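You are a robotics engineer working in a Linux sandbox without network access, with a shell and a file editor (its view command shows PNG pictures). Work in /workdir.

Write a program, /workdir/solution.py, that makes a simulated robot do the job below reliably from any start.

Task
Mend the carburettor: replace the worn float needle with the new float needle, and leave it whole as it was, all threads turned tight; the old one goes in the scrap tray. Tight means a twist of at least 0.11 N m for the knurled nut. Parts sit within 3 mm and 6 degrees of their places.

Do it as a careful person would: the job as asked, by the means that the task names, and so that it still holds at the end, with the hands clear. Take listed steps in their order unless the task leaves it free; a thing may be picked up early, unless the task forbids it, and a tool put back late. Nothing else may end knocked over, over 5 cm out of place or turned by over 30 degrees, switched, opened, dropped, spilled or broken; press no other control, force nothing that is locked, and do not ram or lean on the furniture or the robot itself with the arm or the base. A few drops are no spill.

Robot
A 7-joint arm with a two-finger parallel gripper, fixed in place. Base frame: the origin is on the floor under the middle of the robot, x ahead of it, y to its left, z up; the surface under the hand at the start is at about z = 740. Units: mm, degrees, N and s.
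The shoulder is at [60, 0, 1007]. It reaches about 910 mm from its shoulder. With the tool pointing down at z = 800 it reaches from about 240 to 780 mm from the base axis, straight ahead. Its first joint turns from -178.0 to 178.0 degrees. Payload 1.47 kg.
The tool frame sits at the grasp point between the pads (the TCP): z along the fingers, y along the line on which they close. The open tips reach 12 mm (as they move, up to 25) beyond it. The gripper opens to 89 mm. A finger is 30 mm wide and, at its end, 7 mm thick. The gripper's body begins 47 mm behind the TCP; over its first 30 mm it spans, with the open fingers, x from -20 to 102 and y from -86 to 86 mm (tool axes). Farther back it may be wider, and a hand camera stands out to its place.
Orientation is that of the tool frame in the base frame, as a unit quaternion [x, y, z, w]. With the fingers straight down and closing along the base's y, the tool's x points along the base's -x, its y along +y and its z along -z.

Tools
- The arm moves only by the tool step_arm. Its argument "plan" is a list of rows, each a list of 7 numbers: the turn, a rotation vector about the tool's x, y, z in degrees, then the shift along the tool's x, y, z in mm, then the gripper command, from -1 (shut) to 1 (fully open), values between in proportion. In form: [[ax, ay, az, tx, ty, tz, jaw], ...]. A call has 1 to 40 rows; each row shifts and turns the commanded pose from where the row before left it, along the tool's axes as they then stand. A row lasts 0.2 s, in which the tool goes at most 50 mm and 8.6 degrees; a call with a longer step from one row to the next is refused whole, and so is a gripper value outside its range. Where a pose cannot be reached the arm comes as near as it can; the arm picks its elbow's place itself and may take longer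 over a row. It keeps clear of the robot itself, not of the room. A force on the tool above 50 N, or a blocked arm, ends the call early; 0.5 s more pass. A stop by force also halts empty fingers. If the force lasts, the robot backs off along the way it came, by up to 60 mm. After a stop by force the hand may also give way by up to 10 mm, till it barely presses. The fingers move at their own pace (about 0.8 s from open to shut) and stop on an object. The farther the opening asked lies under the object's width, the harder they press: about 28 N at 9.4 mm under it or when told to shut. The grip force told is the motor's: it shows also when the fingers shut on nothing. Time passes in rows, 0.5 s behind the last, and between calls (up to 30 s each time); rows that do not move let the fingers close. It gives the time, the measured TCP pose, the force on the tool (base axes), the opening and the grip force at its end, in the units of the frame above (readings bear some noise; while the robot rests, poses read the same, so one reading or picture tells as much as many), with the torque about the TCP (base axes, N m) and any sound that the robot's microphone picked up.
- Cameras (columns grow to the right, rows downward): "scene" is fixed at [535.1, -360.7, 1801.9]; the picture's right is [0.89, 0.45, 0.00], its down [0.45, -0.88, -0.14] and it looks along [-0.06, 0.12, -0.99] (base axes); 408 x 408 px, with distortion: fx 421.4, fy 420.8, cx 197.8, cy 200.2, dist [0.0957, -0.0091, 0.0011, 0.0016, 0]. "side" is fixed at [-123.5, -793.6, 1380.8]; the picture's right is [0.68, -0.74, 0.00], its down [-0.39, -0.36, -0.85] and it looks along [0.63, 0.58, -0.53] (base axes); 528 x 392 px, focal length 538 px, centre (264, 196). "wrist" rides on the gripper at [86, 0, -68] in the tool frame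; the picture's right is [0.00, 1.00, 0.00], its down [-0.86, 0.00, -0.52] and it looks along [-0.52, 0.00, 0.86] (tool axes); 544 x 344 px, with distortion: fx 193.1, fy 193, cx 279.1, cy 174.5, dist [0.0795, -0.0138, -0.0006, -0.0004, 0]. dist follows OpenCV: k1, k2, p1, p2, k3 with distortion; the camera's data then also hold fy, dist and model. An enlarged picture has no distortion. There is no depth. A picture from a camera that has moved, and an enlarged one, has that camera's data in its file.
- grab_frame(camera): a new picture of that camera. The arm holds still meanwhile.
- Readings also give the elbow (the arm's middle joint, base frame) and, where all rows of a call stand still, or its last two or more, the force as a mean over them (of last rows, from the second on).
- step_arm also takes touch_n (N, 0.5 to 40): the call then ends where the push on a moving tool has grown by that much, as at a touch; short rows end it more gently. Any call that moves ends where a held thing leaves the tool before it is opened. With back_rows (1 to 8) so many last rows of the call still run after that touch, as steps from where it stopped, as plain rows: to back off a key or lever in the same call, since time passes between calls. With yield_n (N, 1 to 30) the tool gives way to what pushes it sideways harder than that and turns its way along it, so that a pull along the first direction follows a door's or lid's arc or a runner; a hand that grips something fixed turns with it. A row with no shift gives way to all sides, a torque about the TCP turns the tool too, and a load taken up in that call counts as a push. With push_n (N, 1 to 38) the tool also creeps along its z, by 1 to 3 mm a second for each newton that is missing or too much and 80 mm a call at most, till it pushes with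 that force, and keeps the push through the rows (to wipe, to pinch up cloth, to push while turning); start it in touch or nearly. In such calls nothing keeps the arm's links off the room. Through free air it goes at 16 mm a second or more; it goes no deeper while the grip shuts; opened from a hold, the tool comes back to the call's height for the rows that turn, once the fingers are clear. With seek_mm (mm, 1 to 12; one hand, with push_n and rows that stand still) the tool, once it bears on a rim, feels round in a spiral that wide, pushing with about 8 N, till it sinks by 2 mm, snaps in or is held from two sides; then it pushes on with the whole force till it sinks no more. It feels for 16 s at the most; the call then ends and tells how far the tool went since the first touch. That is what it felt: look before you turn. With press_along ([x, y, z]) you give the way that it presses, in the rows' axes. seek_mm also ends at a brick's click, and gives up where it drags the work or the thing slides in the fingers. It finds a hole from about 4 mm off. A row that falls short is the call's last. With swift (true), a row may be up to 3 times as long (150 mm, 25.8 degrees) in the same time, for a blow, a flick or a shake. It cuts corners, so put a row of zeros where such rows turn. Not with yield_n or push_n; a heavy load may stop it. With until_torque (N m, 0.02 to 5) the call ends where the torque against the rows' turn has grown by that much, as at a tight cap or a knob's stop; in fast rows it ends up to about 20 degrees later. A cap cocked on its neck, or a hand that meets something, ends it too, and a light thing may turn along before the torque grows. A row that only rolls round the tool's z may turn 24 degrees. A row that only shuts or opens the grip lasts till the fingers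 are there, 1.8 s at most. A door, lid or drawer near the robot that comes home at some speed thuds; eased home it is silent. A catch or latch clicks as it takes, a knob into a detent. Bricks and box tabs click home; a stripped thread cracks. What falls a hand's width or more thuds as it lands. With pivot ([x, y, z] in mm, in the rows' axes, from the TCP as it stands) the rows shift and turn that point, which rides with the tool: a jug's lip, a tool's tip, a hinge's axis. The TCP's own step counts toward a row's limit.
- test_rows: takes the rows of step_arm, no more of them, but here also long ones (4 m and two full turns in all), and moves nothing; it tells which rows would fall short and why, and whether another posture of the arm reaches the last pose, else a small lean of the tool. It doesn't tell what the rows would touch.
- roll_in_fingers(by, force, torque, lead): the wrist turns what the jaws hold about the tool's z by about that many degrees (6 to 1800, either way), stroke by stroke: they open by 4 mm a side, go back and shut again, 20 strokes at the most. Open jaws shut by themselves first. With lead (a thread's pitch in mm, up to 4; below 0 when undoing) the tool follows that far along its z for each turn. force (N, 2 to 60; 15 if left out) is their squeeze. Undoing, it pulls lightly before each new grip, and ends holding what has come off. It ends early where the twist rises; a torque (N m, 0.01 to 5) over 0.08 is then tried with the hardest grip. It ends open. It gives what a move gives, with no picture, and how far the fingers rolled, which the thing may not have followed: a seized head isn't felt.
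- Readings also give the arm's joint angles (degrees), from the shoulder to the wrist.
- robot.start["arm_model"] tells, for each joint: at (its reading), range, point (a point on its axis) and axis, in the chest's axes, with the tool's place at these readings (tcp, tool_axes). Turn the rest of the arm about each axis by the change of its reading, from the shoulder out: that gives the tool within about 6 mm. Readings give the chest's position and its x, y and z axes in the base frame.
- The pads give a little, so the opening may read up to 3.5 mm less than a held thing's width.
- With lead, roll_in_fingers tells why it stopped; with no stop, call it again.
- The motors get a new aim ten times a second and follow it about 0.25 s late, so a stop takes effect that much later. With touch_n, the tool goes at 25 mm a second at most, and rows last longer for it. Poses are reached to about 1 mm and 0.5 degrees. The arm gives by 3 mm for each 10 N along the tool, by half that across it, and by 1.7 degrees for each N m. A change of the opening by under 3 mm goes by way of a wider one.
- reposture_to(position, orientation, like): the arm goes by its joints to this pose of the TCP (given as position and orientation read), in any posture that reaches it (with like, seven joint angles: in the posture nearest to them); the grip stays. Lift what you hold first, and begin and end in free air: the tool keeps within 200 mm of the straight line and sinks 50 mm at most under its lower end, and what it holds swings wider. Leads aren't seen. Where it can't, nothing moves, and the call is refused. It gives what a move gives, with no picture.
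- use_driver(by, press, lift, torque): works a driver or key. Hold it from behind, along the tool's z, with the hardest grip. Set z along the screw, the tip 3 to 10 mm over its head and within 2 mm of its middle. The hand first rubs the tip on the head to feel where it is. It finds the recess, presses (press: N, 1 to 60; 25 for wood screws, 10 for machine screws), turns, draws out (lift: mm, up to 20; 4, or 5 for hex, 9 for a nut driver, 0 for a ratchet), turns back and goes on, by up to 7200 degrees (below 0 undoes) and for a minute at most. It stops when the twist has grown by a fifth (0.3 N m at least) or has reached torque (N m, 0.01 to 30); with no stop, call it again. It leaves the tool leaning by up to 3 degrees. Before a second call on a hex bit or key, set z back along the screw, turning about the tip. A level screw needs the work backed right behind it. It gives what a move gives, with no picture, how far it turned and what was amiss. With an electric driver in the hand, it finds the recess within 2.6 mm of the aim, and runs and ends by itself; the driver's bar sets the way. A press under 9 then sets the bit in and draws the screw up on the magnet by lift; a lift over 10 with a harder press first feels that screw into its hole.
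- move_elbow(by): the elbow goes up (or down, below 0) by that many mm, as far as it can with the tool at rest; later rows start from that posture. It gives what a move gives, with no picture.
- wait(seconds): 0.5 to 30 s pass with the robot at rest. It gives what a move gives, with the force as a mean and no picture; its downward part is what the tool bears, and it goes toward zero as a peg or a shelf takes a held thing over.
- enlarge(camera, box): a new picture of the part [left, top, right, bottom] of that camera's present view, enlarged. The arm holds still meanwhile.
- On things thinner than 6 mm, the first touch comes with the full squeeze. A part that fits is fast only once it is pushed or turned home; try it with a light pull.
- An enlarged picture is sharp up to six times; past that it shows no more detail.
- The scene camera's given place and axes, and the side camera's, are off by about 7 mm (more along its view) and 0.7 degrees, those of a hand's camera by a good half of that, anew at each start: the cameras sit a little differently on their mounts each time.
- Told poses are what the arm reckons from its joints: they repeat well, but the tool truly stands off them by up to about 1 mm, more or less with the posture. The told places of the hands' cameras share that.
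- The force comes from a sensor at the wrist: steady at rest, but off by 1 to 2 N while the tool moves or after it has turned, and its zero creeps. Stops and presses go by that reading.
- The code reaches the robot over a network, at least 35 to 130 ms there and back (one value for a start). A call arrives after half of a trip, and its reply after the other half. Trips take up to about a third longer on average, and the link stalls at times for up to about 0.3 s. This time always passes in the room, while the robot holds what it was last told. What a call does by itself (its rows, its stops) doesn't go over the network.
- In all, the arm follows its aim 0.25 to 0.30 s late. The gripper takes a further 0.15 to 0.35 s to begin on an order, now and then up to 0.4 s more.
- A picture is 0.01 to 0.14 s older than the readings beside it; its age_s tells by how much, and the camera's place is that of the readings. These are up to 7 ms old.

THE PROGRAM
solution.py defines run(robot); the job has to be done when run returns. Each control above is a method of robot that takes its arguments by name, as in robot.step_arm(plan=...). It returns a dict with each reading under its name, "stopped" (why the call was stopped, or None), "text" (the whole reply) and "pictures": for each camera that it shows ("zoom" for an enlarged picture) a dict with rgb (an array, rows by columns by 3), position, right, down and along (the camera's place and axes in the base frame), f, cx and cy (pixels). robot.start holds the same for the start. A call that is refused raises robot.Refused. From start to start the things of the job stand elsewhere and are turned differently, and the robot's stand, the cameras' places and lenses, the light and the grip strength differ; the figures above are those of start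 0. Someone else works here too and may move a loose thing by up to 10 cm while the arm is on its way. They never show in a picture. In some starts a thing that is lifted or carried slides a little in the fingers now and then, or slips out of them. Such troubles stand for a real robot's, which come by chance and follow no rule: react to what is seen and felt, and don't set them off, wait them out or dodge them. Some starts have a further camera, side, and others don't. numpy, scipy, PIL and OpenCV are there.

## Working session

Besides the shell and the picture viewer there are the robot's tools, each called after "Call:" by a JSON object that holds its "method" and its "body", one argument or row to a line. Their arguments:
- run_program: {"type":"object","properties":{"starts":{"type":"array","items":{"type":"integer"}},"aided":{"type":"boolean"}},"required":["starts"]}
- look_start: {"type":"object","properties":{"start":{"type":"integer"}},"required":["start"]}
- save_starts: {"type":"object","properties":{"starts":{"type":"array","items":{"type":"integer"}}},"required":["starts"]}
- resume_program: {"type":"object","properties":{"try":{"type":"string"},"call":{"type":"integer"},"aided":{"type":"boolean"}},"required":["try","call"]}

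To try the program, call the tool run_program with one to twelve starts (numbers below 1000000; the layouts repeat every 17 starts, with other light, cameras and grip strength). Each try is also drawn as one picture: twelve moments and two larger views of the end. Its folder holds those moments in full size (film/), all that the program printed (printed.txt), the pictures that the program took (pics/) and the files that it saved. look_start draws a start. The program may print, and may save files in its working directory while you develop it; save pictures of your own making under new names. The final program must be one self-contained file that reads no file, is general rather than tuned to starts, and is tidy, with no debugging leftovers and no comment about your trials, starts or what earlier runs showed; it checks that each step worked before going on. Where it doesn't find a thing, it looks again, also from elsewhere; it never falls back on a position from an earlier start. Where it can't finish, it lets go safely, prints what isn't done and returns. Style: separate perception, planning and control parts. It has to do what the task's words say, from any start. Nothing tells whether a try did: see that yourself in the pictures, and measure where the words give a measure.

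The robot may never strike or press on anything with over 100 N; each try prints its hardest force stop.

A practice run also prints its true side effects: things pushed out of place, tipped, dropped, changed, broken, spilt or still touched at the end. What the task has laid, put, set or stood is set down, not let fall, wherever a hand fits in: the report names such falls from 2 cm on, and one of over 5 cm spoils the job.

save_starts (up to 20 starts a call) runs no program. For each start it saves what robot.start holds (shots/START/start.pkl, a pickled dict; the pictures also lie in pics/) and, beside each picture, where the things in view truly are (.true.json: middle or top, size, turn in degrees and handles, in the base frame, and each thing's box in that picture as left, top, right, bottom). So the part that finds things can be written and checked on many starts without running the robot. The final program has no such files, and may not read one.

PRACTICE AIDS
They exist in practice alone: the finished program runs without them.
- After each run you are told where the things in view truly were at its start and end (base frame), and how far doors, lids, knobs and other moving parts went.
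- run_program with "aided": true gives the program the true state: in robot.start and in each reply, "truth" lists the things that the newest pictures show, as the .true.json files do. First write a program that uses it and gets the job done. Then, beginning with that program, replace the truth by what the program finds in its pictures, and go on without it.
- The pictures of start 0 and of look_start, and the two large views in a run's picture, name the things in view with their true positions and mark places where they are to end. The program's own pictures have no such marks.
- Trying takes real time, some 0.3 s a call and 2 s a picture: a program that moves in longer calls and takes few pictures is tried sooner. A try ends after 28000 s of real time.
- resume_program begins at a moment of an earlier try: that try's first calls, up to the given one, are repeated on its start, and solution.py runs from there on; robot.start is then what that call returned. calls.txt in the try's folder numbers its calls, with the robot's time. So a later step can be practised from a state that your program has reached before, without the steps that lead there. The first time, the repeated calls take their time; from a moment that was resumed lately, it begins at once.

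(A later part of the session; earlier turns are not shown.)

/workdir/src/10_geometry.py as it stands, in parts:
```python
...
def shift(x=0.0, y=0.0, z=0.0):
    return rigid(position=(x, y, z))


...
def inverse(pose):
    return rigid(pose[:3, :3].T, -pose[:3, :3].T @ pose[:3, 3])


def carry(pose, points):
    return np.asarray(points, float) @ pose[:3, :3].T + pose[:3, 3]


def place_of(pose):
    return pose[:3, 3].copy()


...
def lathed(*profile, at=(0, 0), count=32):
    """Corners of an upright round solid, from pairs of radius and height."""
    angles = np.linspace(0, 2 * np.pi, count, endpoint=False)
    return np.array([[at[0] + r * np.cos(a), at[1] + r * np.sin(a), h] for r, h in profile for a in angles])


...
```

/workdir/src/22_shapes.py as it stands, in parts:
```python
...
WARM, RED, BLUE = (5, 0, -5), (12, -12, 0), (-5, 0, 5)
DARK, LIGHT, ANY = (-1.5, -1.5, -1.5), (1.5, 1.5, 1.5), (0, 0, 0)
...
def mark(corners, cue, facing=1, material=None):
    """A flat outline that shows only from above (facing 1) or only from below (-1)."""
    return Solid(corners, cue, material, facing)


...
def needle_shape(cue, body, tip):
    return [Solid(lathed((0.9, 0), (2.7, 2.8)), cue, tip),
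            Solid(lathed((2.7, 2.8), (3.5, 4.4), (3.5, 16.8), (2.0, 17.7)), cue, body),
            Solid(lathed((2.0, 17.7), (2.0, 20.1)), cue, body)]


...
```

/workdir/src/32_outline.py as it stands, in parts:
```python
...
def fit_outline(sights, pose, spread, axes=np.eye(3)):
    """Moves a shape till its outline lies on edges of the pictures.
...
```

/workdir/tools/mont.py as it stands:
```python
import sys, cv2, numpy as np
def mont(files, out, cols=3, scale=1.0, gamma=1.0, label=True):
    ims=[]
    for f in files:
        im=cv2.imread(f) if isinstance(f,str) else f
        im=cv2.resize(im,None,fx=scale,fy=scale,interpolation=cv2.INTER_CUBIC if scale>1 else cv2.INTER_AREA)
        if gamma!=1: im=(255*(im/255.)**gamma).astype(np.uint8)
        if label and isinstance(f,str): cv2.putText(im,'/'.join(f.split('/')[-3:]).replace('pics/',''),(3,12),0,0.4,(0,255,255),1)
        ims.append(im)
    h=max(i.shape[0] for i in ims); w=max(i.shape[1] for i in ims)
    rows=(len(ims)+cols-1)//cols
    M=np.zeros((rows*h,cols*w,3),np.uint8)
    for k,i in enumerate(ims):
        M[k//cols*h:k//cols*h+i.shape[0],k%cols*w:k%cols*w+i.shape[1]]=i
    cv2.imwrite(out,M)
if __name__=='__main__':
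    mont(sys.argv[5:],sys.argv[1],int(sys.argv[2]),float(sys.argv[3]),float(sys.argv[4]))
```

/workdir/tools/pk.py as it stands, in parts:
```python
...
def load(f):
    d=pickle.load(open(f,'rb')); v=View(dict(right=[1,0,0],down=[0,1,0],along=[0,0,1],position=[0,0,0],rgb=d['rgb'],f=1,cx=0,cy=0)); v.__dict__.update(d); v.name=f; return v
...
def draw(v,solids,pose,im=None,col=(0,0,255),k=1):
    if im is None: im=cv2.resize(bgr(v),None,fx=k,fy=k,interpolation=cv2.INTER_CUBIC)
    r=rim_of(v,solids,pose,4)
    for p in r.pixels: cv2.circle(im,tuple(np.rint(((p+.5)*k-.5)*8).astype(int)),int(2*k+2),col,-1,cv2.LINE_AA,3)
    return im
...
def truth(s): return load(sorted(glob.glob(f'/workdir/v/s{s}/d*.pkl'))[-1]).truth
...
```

View /workdir/v/a.png

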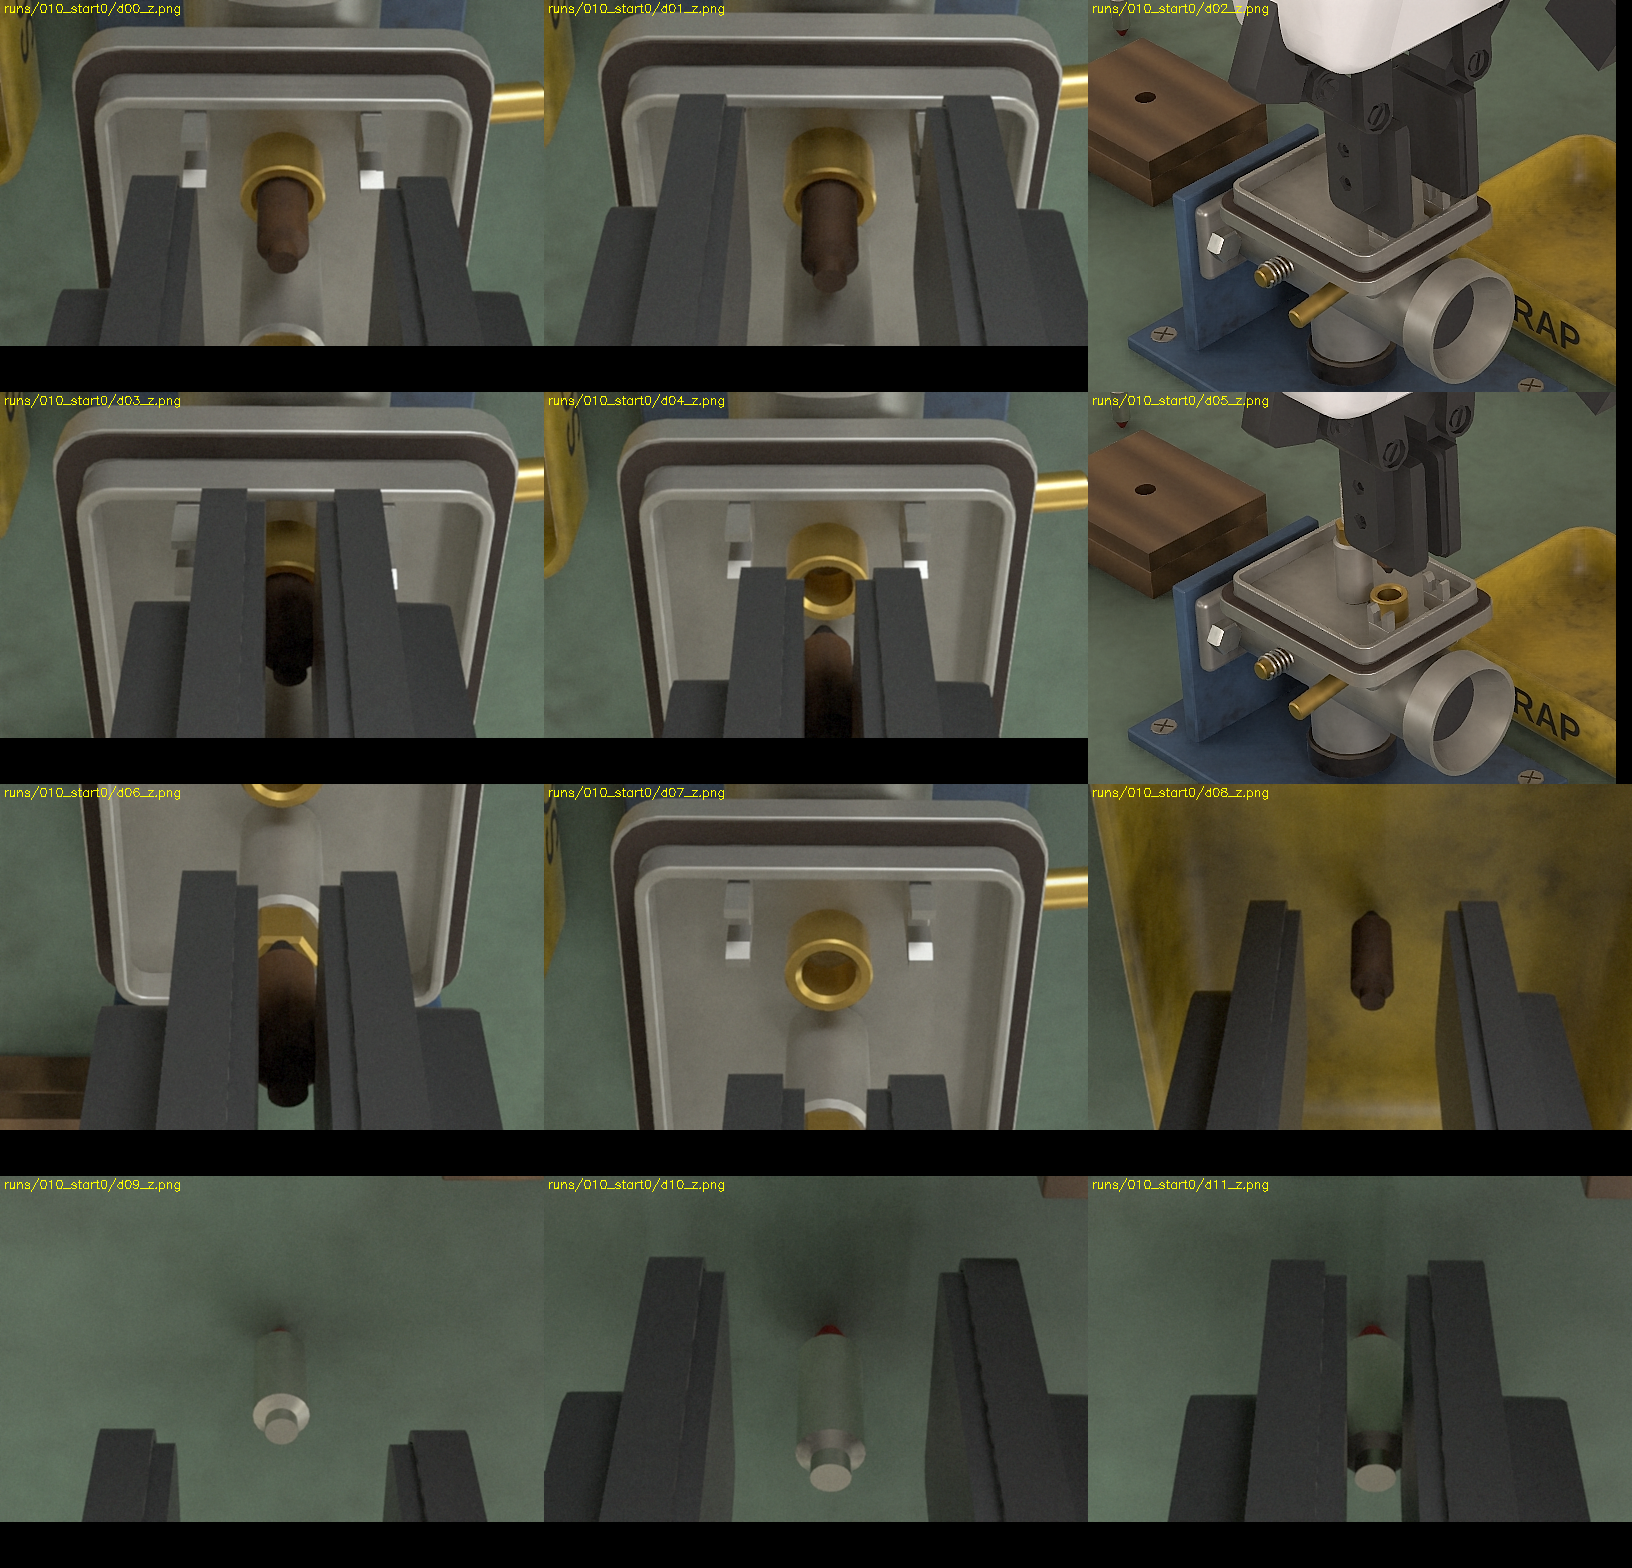

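View /workdir/v/b.png

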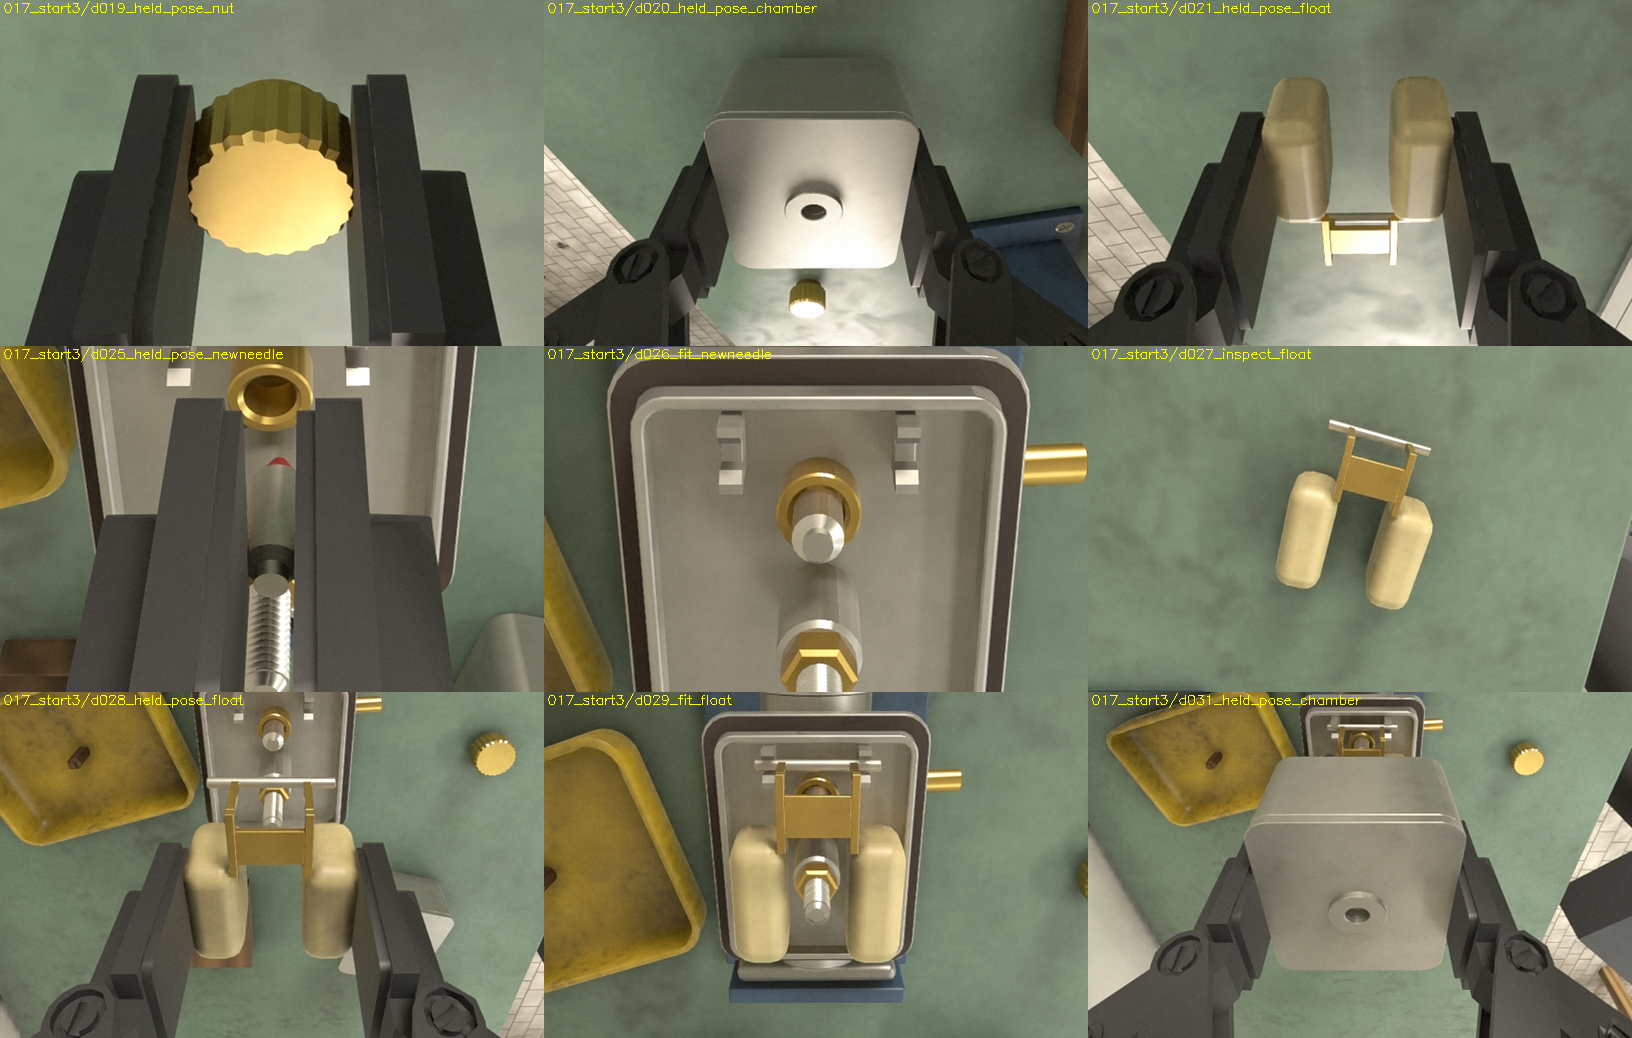

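```bash
cd /workdir && tail -n 40 runs/011_start0/printed.txt | cut -c1-330; echo ....; tail -n 40 runs/013_start0/printed.txt | cut -c1-250; sed -n '/^def run/,$p' runs/013_start0/solution.py; grep -E "^(3[4-9]|4[0-9]|5[0-3]|12[5-9]|13[0-2]) " runs/018_start2/log.txt | head -3;  grep -E "^(79|8[0-9]|9[0-2]|14[0-5]) " runs/018_start2/log.txt | cut -c1-200
```

```text
   TRUE knurled nut [340.0, -60.0, 747.0] [22.0, 22.0, 14.0] 88.0 0 [740.0, 754.0] {}
   TRUE worn float needle [555.0, -156.0, 754.0] [7.0, 7.0, 20.0] -91.0 0 [744.0, 764.0] {}
go [ 455 -130  840] t 294.4 p [ 455.4 -130.7  847.7] yaw -89.92 z [  0.   -0.  -57.3] F [-0.1, 0.1, 0.3] T [0.0, -0.01, 0.0] op 45.3 23.1 STOP
     ["stopped in row 18: the force on the tool changed by as much as was asked; the commanded pose now lies on the row's line, as far along as the tool got"]
   TRUE twin float [455.0, -136.0, 824.0] [51.0, 45.0, 24.0] -90.0 0 [812.0, 836.0] {}
grip 56 t 295.7 p [ 455.4 -130.7  847.7] yaw -89.92 z [  0.   -0.  -57.3] F [0.0, 0.1, -0.1] T [-0.02, 0.01, 0.01] op 55.9 0.1 
go [ 455 -130  900] t 297.1 p [ 454.1 -130.1  899.9] yaw -90.00 z [  0.    0.  -57.3] F [0.3, 0.2, 0.0] T [-0.03, 0.06, 0.0] op 55.9 0.0 
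go [ 341 -149  900] t 298.9 p [ 341.8 -148.3  899.2] yaw -90.40 z [  0.    0.  -57.3] F [0.0, 0.2, 0.1] T [-0.04, 0.01, 0.0] op 80.0 0.1 
go [ 341 -149  780] t 300.7 p [ 341.6 -149.2  779.9] yaw -89.92 z [ -0.24   0.08 -57.3 ] F [0.2, 0.2, 0.0] T [-0.03, 0.02, 0.0] op 80.0 0.0 
grip 45 t 302.2 p [ 341.6 -149.1  780.1] yaw -89.92 z [ -0.16  -0.   -57.3 ] F [-0.2, -0.1, 0.0] T [0.01, 0.0, 0.01] op 58.0 27.2 
go [ 341 -149  910] t 303.7 p [ 339.5 -148.9  910. ] yaw -90.00 z [  0.     0.32 -57.3 ] F [0.1, 0.3, -1.0] T [-0.04, 0.03, -0.01] op 58.0 27.7 
go [ 455 -135  910] t 305.8 p [ 454.6 -135.8  910.6] yaw -90.00 z [  0.32  -0.16 -57.3 ] F [-0.1, 0.1, -0.9] T [-0.02, -0.01, 0.0] op 58.0 27.9 
   TRUE float chamber [455.0, -136.0, 888.0] [70.0, 58.0, 35.0] -90.0 0 [870.0, 906.0] {}
go [ 455 -135  895] t 307.0 p [ 455.3 -135.1  895.3] yaw -90.00 z [  0.08  -0.08 -57.3 ] F [-0.1, 0.0, -0.8] T [0.0, -0.01, 0.01] op 58.0 28.2 
go [ 455 -135  845] t 312.6 p [ 455.2 -134.9  852. ] yaw -90.00 z [  0.16   0.   -57.3 ] F [0.0, -0.1, 0.2] T [0.03, 0.0, 0.0] op 58.0 28.3 STOP
     ["stopped in row 25: the force on the tool changed by as much as was asked; the commanded pose now lies on the row's line, as far along as the tool got"]
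   TRUE float chamber [455.0, -135.0, 830.0] [70.0, 58.0, 35.0] -90.0 0 [812.0, 847.0] {}
grip 80 t 314.7 p [ 456.  -134.4  852.3] yaw -90.00 z [  0.16   0.   -57.3 ] F [-0.2, 0.0, 0.2] T [0.0, -0.03, 0.0] op 80.5 0.0 
   TRUE float chamber [455.0, -135.0, 829.0] [70.0, 58.0, 35.0] -90.0 0 [812.0, 847.0] {}
go [ 455 -135  910] t 316.1 p [ 455.1 -135.2  910.8] yaw -90.08 z [  0.16  -0.   -57.3 ] F [0.0, 0.0, 0.0] T [0.0, 0.0, 0.0] op 80.5 0.1 
go [340 -60 910] t 317.6 p [339.4 -59.9 909.6] yaw -89.60 z [ -0.16  -0.   -57.3 ] F [0.2, -0.1, 0.2] T [0.02, 0.04, 0.0] op 40.5 0.1 
go [340 -60 768] t 319.9 p [339.4 -59.9 768.1] yaw -90.16 z [ -0.32   0.   -57.3 ] F [-0.4, -0.3, 0.0] T [0.05, -0.06, 0.0] op 40.5 0.0 
grip 10 t 321.1 p [339.4 -59.8 768.4] yaw -90.16 z [ -0.16   0.   -57.3 ] F [-0.2, -0.1, 0.3] T [0.01, -0.02, 0.0] op 22.1 27.6 
   TRUE knurled nut [339.0, -60.0, 747.0] [22.0, 22.0, 14.0] 88.0 0 [740.0, 754.0] {}
go [340 -60 900] t 322.7 p [340.  -60.3 899.3] yaw -90.16 z [ -0.32   0.   -57.3 ] F [0.1, -0.3, -0.6] T [0.05, 0.03, 0.0] op 22.1 28.2 
go [ 455 -135  900] t 324.3 p [ 455.6 -134.9  900.8] yaw -90.08 z [  0.16  -0.   -57.3 ] F [0.2, 0.1, -0.1] T [-0.01, 0.04, 0.0] op 22.1 28.2 
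go [ 455 -135  888] t 325.1 p [ 455.3 -134.7  888.8] yaw -90.08 z [  0.16  -0.   -57.3 ] F [0.1, 0.0, -0.5] T [0.0, 0.02, 0.0] op 22.1 27.8 
   TRUE knurled nut [455.0, -134.0, 867.0] [22.0, 22.0, 14.0] 88.0 0 [860.0, 874.0] {}
go [ 455 -135  870] t 327.4 p [ 455.  -134.8  881.4] yaw -90.08 z [  0.16  -0.   -57.3 ] F [0.0, -0.1, 0.1] T [0.0, 0.03, -0.02] op 22.1 27.8 STOP
     ["stopped in row 8: the force on the tool changed by as much as was asked; the commanded pose now lies on the row's line, as far along as the tool got"]
   TRUE knurled nut [455.0, -135.0, 860.0] [22.0, 22.0, 14.0] 87.0 0 [853.0, 867.0] {}
roll_in_fingers t 387.4 p [ 454.8 -135.   879.5] yaw -169.79 z [  0.22   0.13 -57.3 ] F [0.1, 0.2, -0.6] T [0.03, 0.01, 0.05] op 34.0 0.0 
     ['fingers rolled: 980.0', 'strokes: 6']
   TRUE knurled nut [455.0, -135.0, 857.0] [22.0, 22.0, 14.0] -173.0 0 [850.0, 864.0] {}
roll_in_fingers t 447.9 p [ 454.6 -135.   876.5] yaw -170.25 z [ -0.18  -0.59 -57.3 ] F [0.1, 0.1, -0.5] T [0.05, 0.01, 0.05] op 32.9 0.0 
     ['fingers rolled: 900.0', 'strokes: 6']
   TRUE knurled nut [455.0, -135.0, 855.0] [22.0, 22.0, 14.0] 6.0 0 [848.0, 862.0] {}
roll_in_fingers t 482.8 p [ 455.4 -135.4  875.7] yaw -60.41 z [ -0.05  -0.77 -57.29] F [0.1, 0.0, 0.2] T [-0.01, 0.02, -0.02] op 33.1 0.0 STOP
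     ['fingers rolled: 290.0', 'strokes: 4', 'stopped: the twist at the wrist rose to the torque asked for']
   TRUE knurled nut [455.0, -135.0, 854.0] [22.0, 22.0, 14.0] 72.0 0 [847.0, 861.0] {}
....
go [ 455 -135  873] t 7.4 p [ 454.2 -135.   872.7] yaw 30.02 z [ -0.06   0.22 -57.3 ] F [0.2, 0.1, 0.7] T [-0.11, 0.03, -0.08] op 32.9 0.0 
wait t 9.0 p [ 454.3 -135.   873. ] yaw 30.02 z [  0.05   0.25 -57.3 ] F [0.3, 0.2, 0.6] T [-0.11, 0.04, -0.08] op 32.9 0.0 
grip 0 t 10.4 p [ 454.6 -135.4  873.1] yaw 29.91 z [  0.19   0.17 -57.3 ] F [1.4, -1.8, 0.4] T [-0.08, 0.07, -0.13] op 21.6 28.0 
wait t 12.0 p [ 454.6 -135.5  873.1] yaw 30.02 z [  0.19   0.17 -57.3 ] F [1.4, -2.0, 0.4] T [-0.12, 0.01, -0.08] op 21.6 27.5 
time_s: 12.0
position: [454.6, -135.5, 873.1]
orientation: [0.966, 0.259, 0.002, -0.001]
wrist_force: [1.4, -2.0, 0.4]
mean force: [1.34, -2.0, 0.47]
wrist_torque: [-0.12, 0.01, -0.08]
opening: 21.6
gripper_force: 27.5
joint angles: [-15.2, -2.3, -3.8, 136.3, 0.1, 46.0, -49.1]
elbow: [98.1, -14.1, 1302.0]
chest position: [-0.0, -0.1, 1007.1]
chest axes: [[1.0, 0.0, 0.0], [0.0, 1.0, 0.0001], [0.0, -0.0001, 1.0]]
0 27.1 [-0.19, 0.08, -0.04] [-0.22  0.07 -0.06] [-1.9, -1.7, 1.7] 21.6 [-93.0] ['chest position: [-0.1, 0.0, 1007.1]', 'chest axes: [[1.0, 0.0, 0.0001], [0.0, 1.0, 0.0], [-0.0001, 0.0, 1.0]]']
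1 24.1 [-0.01, 0.01, -0.01] [-0.02  0.03 -0.07] [0.1, -0.5, 0.2] 21.6  ['chest position: [-0.0, 0.0, 1007.1]', 'chest axes: [[1.0, 0.0, 0.0], [0.0, 1.0, 0.0], [0.0, 0.0, 1.0]]']
2 21.2 [-0.11, 0.05, 0.0] [-0.11  0.03 -0.07] [0.7, -0.2, 0.4] 21.6  ['chest position: [-0.0, 0.0, 1007.1]', 'chest axes: [[1.0, 0.0, 0.0], [0.0, 1.0, 0.0], [0.0, 0.0, 1.0]]']
3 18.2 [-0.12, 0.04, 0.02] [-0.08  0.   -0.05] [0.1, 0.2, 0.4] 21.6 [-102.0] ['chest position: [-0.0, 0.0, 1007.1]', 'chest axes: [[1.0, 0.0, 0.0], [0.0, 1.0, 0.0], [0.0, 0.0, 1.0]]']
4 15.2 [-0.09, 0.08, -0.01] [-0.04 -0.02 -0.07] [0.3, -0.5, 0.5] 21.6  ['chest position: [-0.0, 0.0, 1007.1]', 'chest axes: [[1.0, 0.0, 0.0], [0.0, 1.0, 0.0], [0.0, 0.0, 1.0]]']
5 12.3 [-0.17, 0.02, 0.09] [-0.07  0.   -0.06] [0.3, 0.4, 0.3] 21.6  ['chest position: [-0.0, 0.0, 1007.1]', 'chest axes: [[1.0, 0.0, 0.0], [0.0, 1.0, 0.0], [0.0, 0.0, 1.0]]']
6 9.2 [0.02, -0.02, -0.03] [-0.1  -0.04  0.  ] [-0.2, -0.4, 0.4] 22.1 [-108.0] ['chest position: [-0.0, 0.0, 1007.1]', 'chest axes: [[1.0, 0.0, 0.0], [0.0, 1.0, 0.0], [0.0, 0.0, 1.0]]']
7 6.2 [-0.11, 0.0, 0.05] [-0.09  0.01 -0.01] [-0.1, 0.0, 0.3] 22.1  ['chest position: [-0.0, 0.0, 1007.1]', 'chest axes: [[1.0, 0.0, 0.0], [0.0, 1.0, 0.0], [0.0, 0.0, 1.0]]']
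8 3.3 [-0.11, -0.01, 0.06] [-0.03 -0.   -0.07] [0.0, -0.1, 0.3] 22.1  ['chest position: [-0.0, 0.0, 1007.1]', 'chest axes: [[1.0, 0.0, 0.0], [0.0, 1.0, 0.0], [0.0, 0.0, 1.0]]']
9 -0.0 [-0.07, -0.02, 0.02] [-0.07 -0.02 -0.07] [-0.2, -0.4, 0.4] 22.1 [-108.0] ['chest position: [-0.0, 0.0, 1007.1]', 'chest axes: [[1.0, 0.0, 0.0], [0.0, 1.0, 0.0], [0.0, 0.0, 1.0]]']
10 -3.0 [-0.07, 0.0, 0.0] [-0.12  0.   -0.07] [0.1, 0.0, 0.1] 21.6  ['chest position: [-0.0, 0.0, 1007.1]', 'chest axes: [[1.0, 0.0, 0.0], [0.0, 1.0, 0.0], [0.0, 0.0, 1.0]]']
11 -5.8 [0.01, -0.02, -0.01] [-0.03 -0.02 -0.06] [-0.4, 0.1, 0.5] 21.6  ['chest position: [-0.0, 0.0, 1007.1]', 'chest axes: [[1.0, 0.0, 0.0], [0.0, 1.0, 0.0], [0.0, 0.0, 1.0]]']
12 -8.7 [-0.14, 0.06, 0.01] [-0.06 -0.02 -0.06] [0.2, 0.0, 0.2] 21.6 [-109.0] ['chest position: [-0.0, 0.0, 1007.1]', 'chest axes: [[1.0, 0.0, 0.0], [0.0, 1.0, 0.0], [0.0, 0.0, 1.0]]']
13 -11.6 [-0.06, -0.05, 0.03] [-0.12 -0.   -0.07] [0.0, 0.3, 0.5] 21.6  ['chest position: [-0.0, 0.0, 1007.1]', 'chest axes: [[1.0, 0.0, 0.0], [0.0, 1.0, 0.0], [0.0, 0.0, 1.0]]']
14 -14.8 [-0.06, 0.01, 0.02] [-0.07  0.02  0.01] [-0.2, 0.5, 0.3] 21.6  ['chest position: [-0.0, 0.0, 1007.1]', 'chest axes: [[1.0, 0.0, 0.0], [0.0, 1.0, 0.0], [0.0, 0.0, 1.0]]']
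15 -17.7 [-0.11, -0.05, -0.06] [-0.08 -0.03 -0.05] [1.0, -0.7, 0.4] 22.1 [-110.0] ['chest position: [0.1, 0.0, 1007.1]', 'chest axes: [[1.0, 0.0, -0.0001], [0.0, 1.0, 0.0], [0.0001, 0.0, 1.0]]']
16 -21.0 [-0.2, -0.02, -0.02] [-0.14  0.04 -0.02] [-0.5, 0.4, 0.4] 22.1  ['chest position: [0.1, 0.0, 1007.1]', 'chest axes: [[1.0, 0.0, -0.0001], [0.0, 1.0, 0.0], [0.0001, 0.0, 1.0]]']
17 -24.0 [-0.04, -0.01, -0.01] [-0.1  -0.   -0.11] [0.3, 0.0, 0.3] 22.1  ['chest position: [0.1, 0.0, 1007.1]', 'chest axes: [[1.0, 0.0, -0.0001], [0.0, 1.0, 0.0], [0.0001, 0.0, 1.0]]']
18 -27.1 [0.01, -0.01, -0.1] [-0.11 -0.03 -0.1 ] [0.2, 0.0, 0.3] 21.6 [-110.0] ['chest position: [0.1, 0.0, 1007.1]', 'chest axes: [[1.0, 0.0, -0.0001], [0.0, 1.0, 0.0], [0.0001, 0.0, 1.0]]']
19 -29.9 [-0.09, -0.08, -0.02] [-0.07 -0.02 -0.09] [0.0, 0.1, 0.3] 21.6  ['chest position: [0.1, 0.0, 1007.1]', 'chest axes: [[1.0, 0.0, -0.0001], [0.0, 1.0, 0.0], [0.0001, 0.0, 1.0]]']
20 -33.1 [-0.05, -0.11, 0.0] [-0.06 -0.09 -0.05] [-0.4, 0.2, 0.4] 21.6  ['chest position: [0.1, 0.0, 1007.1]', 'chest axes: [[1.0, 0.0, -0.0001], [0.0, 1.0, 0.0], [0.0001, 0.0, 1.0]]']
21 -35.6 [-0.07, 0.03, 0.03] [-0.08  0.01  0.  ] [-0.9, 2.8, 0.2] 21.6 [-110.0] ['chest position: [0.1, 0.0, 1007.1]', 'chest axes: [[1.0, 0.0, -0.0001], [0.0, 1.0, 0.0], [0.0001, 0.0, 1.0]]']
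grip 34 t 143.3 p [ 454.7 -135.1  873. ] yaw -36.11 z [  0.   -0.  -57.3] F [0.0, 0.3, 0.4] T [-0.13, -0.01, -0.08] op 33.6 0.0 
[-0.12 -0.02 -0.08]
def run(robot):
    a=Arm(robot,jaw=33/44.5-1)
    a.repost([430,-100,1000],down(0))
    a.go([455,-135,900],down(30))
    a.go([455,-135,873],down(30),step=10)
    a.call('wait',seconds=1)
    a.grip(0); a.call('wait',seconds=1); print(a.last['text'])
    def T(n=4): return np.mean([robot.wait(seconds=0.5)['wrist_torque'] for i in range(n)],0)
    for i in range(22):
        a.upd(robot.step_arm(plan=[[0,0,3,0,0,0,-1.]]+[[0,0,0,0,0,0,-1.]]*3)); t=a.last['wrist_torque']; x=[l for l in a.last['text'].split('\n')[11:] if 'mean force' not in l]
        tr=[q['yaw'] for q in robot.grab_frame(camera='wrist')['truth'] if q['name']=='knurled nut'] if i%3==0 else ''
        print(i,'%.1f'%np.degrees(np.arctan2(a.R[1,0],a.R[0,0])),t,T(),a.last['wrist_force'],a.op,tr,x)
    a.grip(34); print(T())
34 t62 step_arm set_opening<take<g<carry_out n1 {} p[450.5 102.9 837.1] a[89.8 -0. ] F[ 0.  -0.4  0. ] T[0.07, 0.0, 0.01] op18.6 g0 j[  6.8 -75.1] 
35 t66 step_arm follow<go<travel<take n17 {} p[443.5 140.5 794.8] a[16.3 -0.2] F[ 0.2  0.6 -0.1] T[-0.08, 0.03, 0.0] op18.6 g0 j[9.1 5.2] 
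36 t69 step_arm follow<feel<take<g n10 {'touch_n': 3.0} p[444.3 140.7 768. ] a[16.4 -0.2] F[ 0.3 -0.1  0. ] T[0.01, 0.06, 0.0] op18.6 g0 j[8.5 6.4] 
79 t154 step_arm set_opening<undo<g<do n1 {} p[290.8 454.5 837. ] a[0.  0.1] F[-0.9  0.5 -1.3] T[-0.1, -0.13, 0.04] op33.8 g0 j[37.9 75.9] 
80 t160 step_arm follow<go<travel<undo n27 {} p[456.  -84.3 902.9] a[-102.1   -0.1] F[-1.   0.1 -1.3] T[-0.02, -0.16, 0.04] op33.8 g0 j[ 5.6 89.5] 
81 t162 step_arm follow<feel<undo<g n10 {'touch_n': 3.0} p[455.6 -83.9 873.1] a[-102.1    0. ] F[-0.1  0.1  0.3] T[-0.02, 0.0, 0.0] op33.8 g0 j[ 5.6 89.7] 
82 t164 step_arm set_opening<squeeze<undo<g n1 {} p[455.3 -83.8 873. ] a[-102.2   -0. ] F[-2.1  0.8  0. ] T[-0.02, 0.06, 0.0] op21.7 g29 j[ 5.6 89.8] 
83 t167 step_arm follow<roll<undo<g n11 {} p[455.  -84.9 873.4] a[77.9 -0.1] F[-3.2 -0.7  0.6] T[-0.05, 0.08, -0.02] op21.7 g28 j[ -3.  -89.6] 
84 t168 step_arm follow<feel<undo<g n5 {'touch_n': 4.0} p[455.  -84.9 873.4] a[78.  -0.1] F[-2.4 -2.1  0.2] T[0.0, 0.02, 0.0] op21.7 g28 j[ -3.  -89.6] stopped in row 4: TOUCH
85 t169 step_arm set_opening<undo<g<do n1 {} p[456.2 -84.  873.6] a[78.  -0.1] F[-0.8 -0.2  0.1] T[0.03, -0.13, -0.01] op33.4 g0 j[ -2.9 -89.5] 
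86 t172 step_arm follow<roll<undo<g n11 {} p[455.4 -84.  874.9] a[-102.    0.] F[-0.1 -0.7  0. ] T[0.12, -0.03, -0.01] op33.4 g0 j[ 3.7 89.8] 
87 t173 step_arm set_opening<squeeze<undo<g n1 {} p[455.1 -84.1 874.5] a[-102.    -0.1] F[-2.7  0.2  0.6] T[0.06, 0.03, -0.01] op21.7 g28 j[ 3.7 89.7] 
88 t176 step_arm follow<roll<undo<g n11 {} p[454.8 -84.8 874.8] a[77.9 -0.2] F[-4.5 -1.3  3. ] T[0.1, -0.01, -0.02] op21.7 g28 j[ -4.6 -89.3] 
89 t178 step_arm follow<feel<undo<g n5 {'touch_n': 4.0} p[454.8 -84.8 874.8] a[77.9 -0.2] F[-2.1 -2.2  0. ] T[0.02, 0.0, -0.02] op21.7 g28 j[ -4.6 -89.3] stopped in row 5: TOUCH
90 t179 step_arm set_opening<undo<g<do n1 {} p[456.  -83.8 874.9] a[77.9 -0.2] F[ 0.   0.  -0.2] T[0.01, 0.01, 0.01] op33.8 g0 j[ -4.5 -89.2] 
91 t182 step_arm follow<roll<undo<g n11 {} p[456.  -83.7 874.9] a[-102.3   -0.2] F[-0.1 -0.2  0.2] T[0.03, -0.02, 0.0] op33.8 g0 j[ 2.3 90. ] 
92 t183 step_arm set_opening<squeeze<undo<g n1 {} p[455.2 -83.7 874.7] a[-102.2   -0.2] F[-2.3  0.7  0.1] T[0.01, 0.04, -0.03] op21.7 g28 j[ 2.3 89.9] 
140 t279 step_arm set_opening<undo<g<do n1 {} p[456.2 -83.4 879.7] a[77.9 -0.3] F[-0.3  0.   0. ] T[0.0, -0.05, 0.0] op33.8 g0 j[ -9.7 -88.7] 
141 t281 step_arm follow<roll<undo<g n11 {} p[456.2 -83.7 879.6] a[-102.1    0.1] F[0.1 0.2 0.4] T[-0.02, 0.0, 0.01] op33.8 g0 j[-1.4 90.4] 
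142 t283 step_arm set_opening<squeeze<undo<g n1 {} p[455.1 -83.7 879.3] a[-102.     0.1] F[-2.4  0.3  0.4] T[0.05, 0.05, -0.01] op21.7 g28 j[-1.4 90.2] 
143 t286 step_arm follow<roll<undo<g n11 {} p[455.3 -84.8 879.4] a[78.  -0.2] F[-1.  -1.7  0.3] T[-0.08, 0.03, 0.0] op21.7 g28 j[-10.  -88.8] 
144 t287 step_arm follow<feel<undo<g n5 {'touch_n': 4.0} p[455.9 -83.8 883.8] a[77.9 -0.1] F[-0.3  0.3 -0.8] T[-0.05, -0.05, 0.0] op21.7 g28 j[ -9.9 -88.6] 
145 t288 step_arm follow<go<undo<g n1 {} p[455.9 -84.  893.4] a[77.9 -0.2] F[ 0.1  0.2 -0.4] T[-0.05, 0.0, -0.01] op21.7 g28 j[ -9.9 -88.5] 
```

```bash
cd /workdir
cat > tools/t17.py <<'EOF'
import sys; sys.path.insert(0,'/workdir/tools')
from pk import *
def against(ground, solids): return [s._replace(cue=ANY, material=None) if s.material==ground else s for s in solids]
S=against('grey',needle_shape(RED,'grey','red'))+[mark(lathed((3.5,16.8)),LIGHT),mark(lathed((2,20.1)),ANY)]
S2=against('grey',needle_shape(RED,'grey','red'))+[mark(lathed((3.5,16.8)),ANY),mark(lathed((2,20.1)),ANY)]
ims=[]
for f,loc in (('018_start4/d020*',(-24,0,105.1)),('018_start2/d022*',(-24,0,105.1)),('017_start3/d026*',(16.1,0,72)),('018_start4/d015*',(-24,0,105.1)),('018_start4/d020*',(-24,14,105.1)),('018_start2/d022*',(-24,-14,105.1)),('017_start3/d026*',(5,16,72))):
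    v=load(glob.glob('/workdir/runs/'+f)[0]); C=v.poses['carburettor']; p=C@shift(*loc)
    for sh in (S,S2):
        fit=fit_outline([(v,sh)],p,(3,3,0.3,0,0,0)); print(f,'%.2f'%fit.support,place_of(inverse(C)@fit.pose),end=' | ')
    print(); ims.append(draw(v,S,fit.pose))
for f in ('018_start4/d019*','018_start2/d021*','017_start3/d025*','018_start2/d019*'):
    v=load(glob.glob('/workdir/runs/'+f)[0]); t=v.truth['new float needle']; print(f,t['centre'],carry(inverse(v.hand),t['centre']))
mont(ims,'/workdir/v/a.png',3,1.0)
EOF
python3 tools/t17.py
```

```text
018_start4/d020* 0.47 [-22.83   0.4  105.09] | 018_start4/d020* 0.50 [-22.83   0.4  105.1 ] | 
018_start2/d022* 0.46 [-23.29   0.08 105.11] | 018_start2/d022* 0.49 [-23.29   0.08 105.11] | 
017_start3/d026* 0.69 [15.9  -0.04 72.09] | 017_start3/d026* 0.71 [15.9  -0.04 72.1 ] | 
018_start4/d015* 0.26 [-21.78  -0.65 105.09] | 018_start4/d015* 0.28 [-21.69   0.77 105.09] | 
018_start4/d020* 0.26 [-24.97  14.19 105.11] | 018_start4/d020* 0.28 [-25.    14.13 105.1 ] | 
018_start2/d022* 0.23 [-24.65 -14.01 105.1 ] | 018_start2/d022* 0.25 [-24.63 -13.61 105.1 ] | 
017_start3/d026* 0.22 [ 3.42 20.71 72.02] | 017_start3/d026* 0.25 [ 4.8  20.73 72.01] | 
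018_start4/d019* [455.0, -62.0, 870.0] [-14.1  -0.4  21.6]
018_start2/d021* [455.0, -60.0, 870.0] [-16.6   -0.02  21.4 ]
017_start3/d025* [533.0, 179.0, 842.0] [-7.8   0.66 27.8 ]
018_start2/d019* [425.0, 66.0, 759.0] [14.73  0.39 20.79]
```

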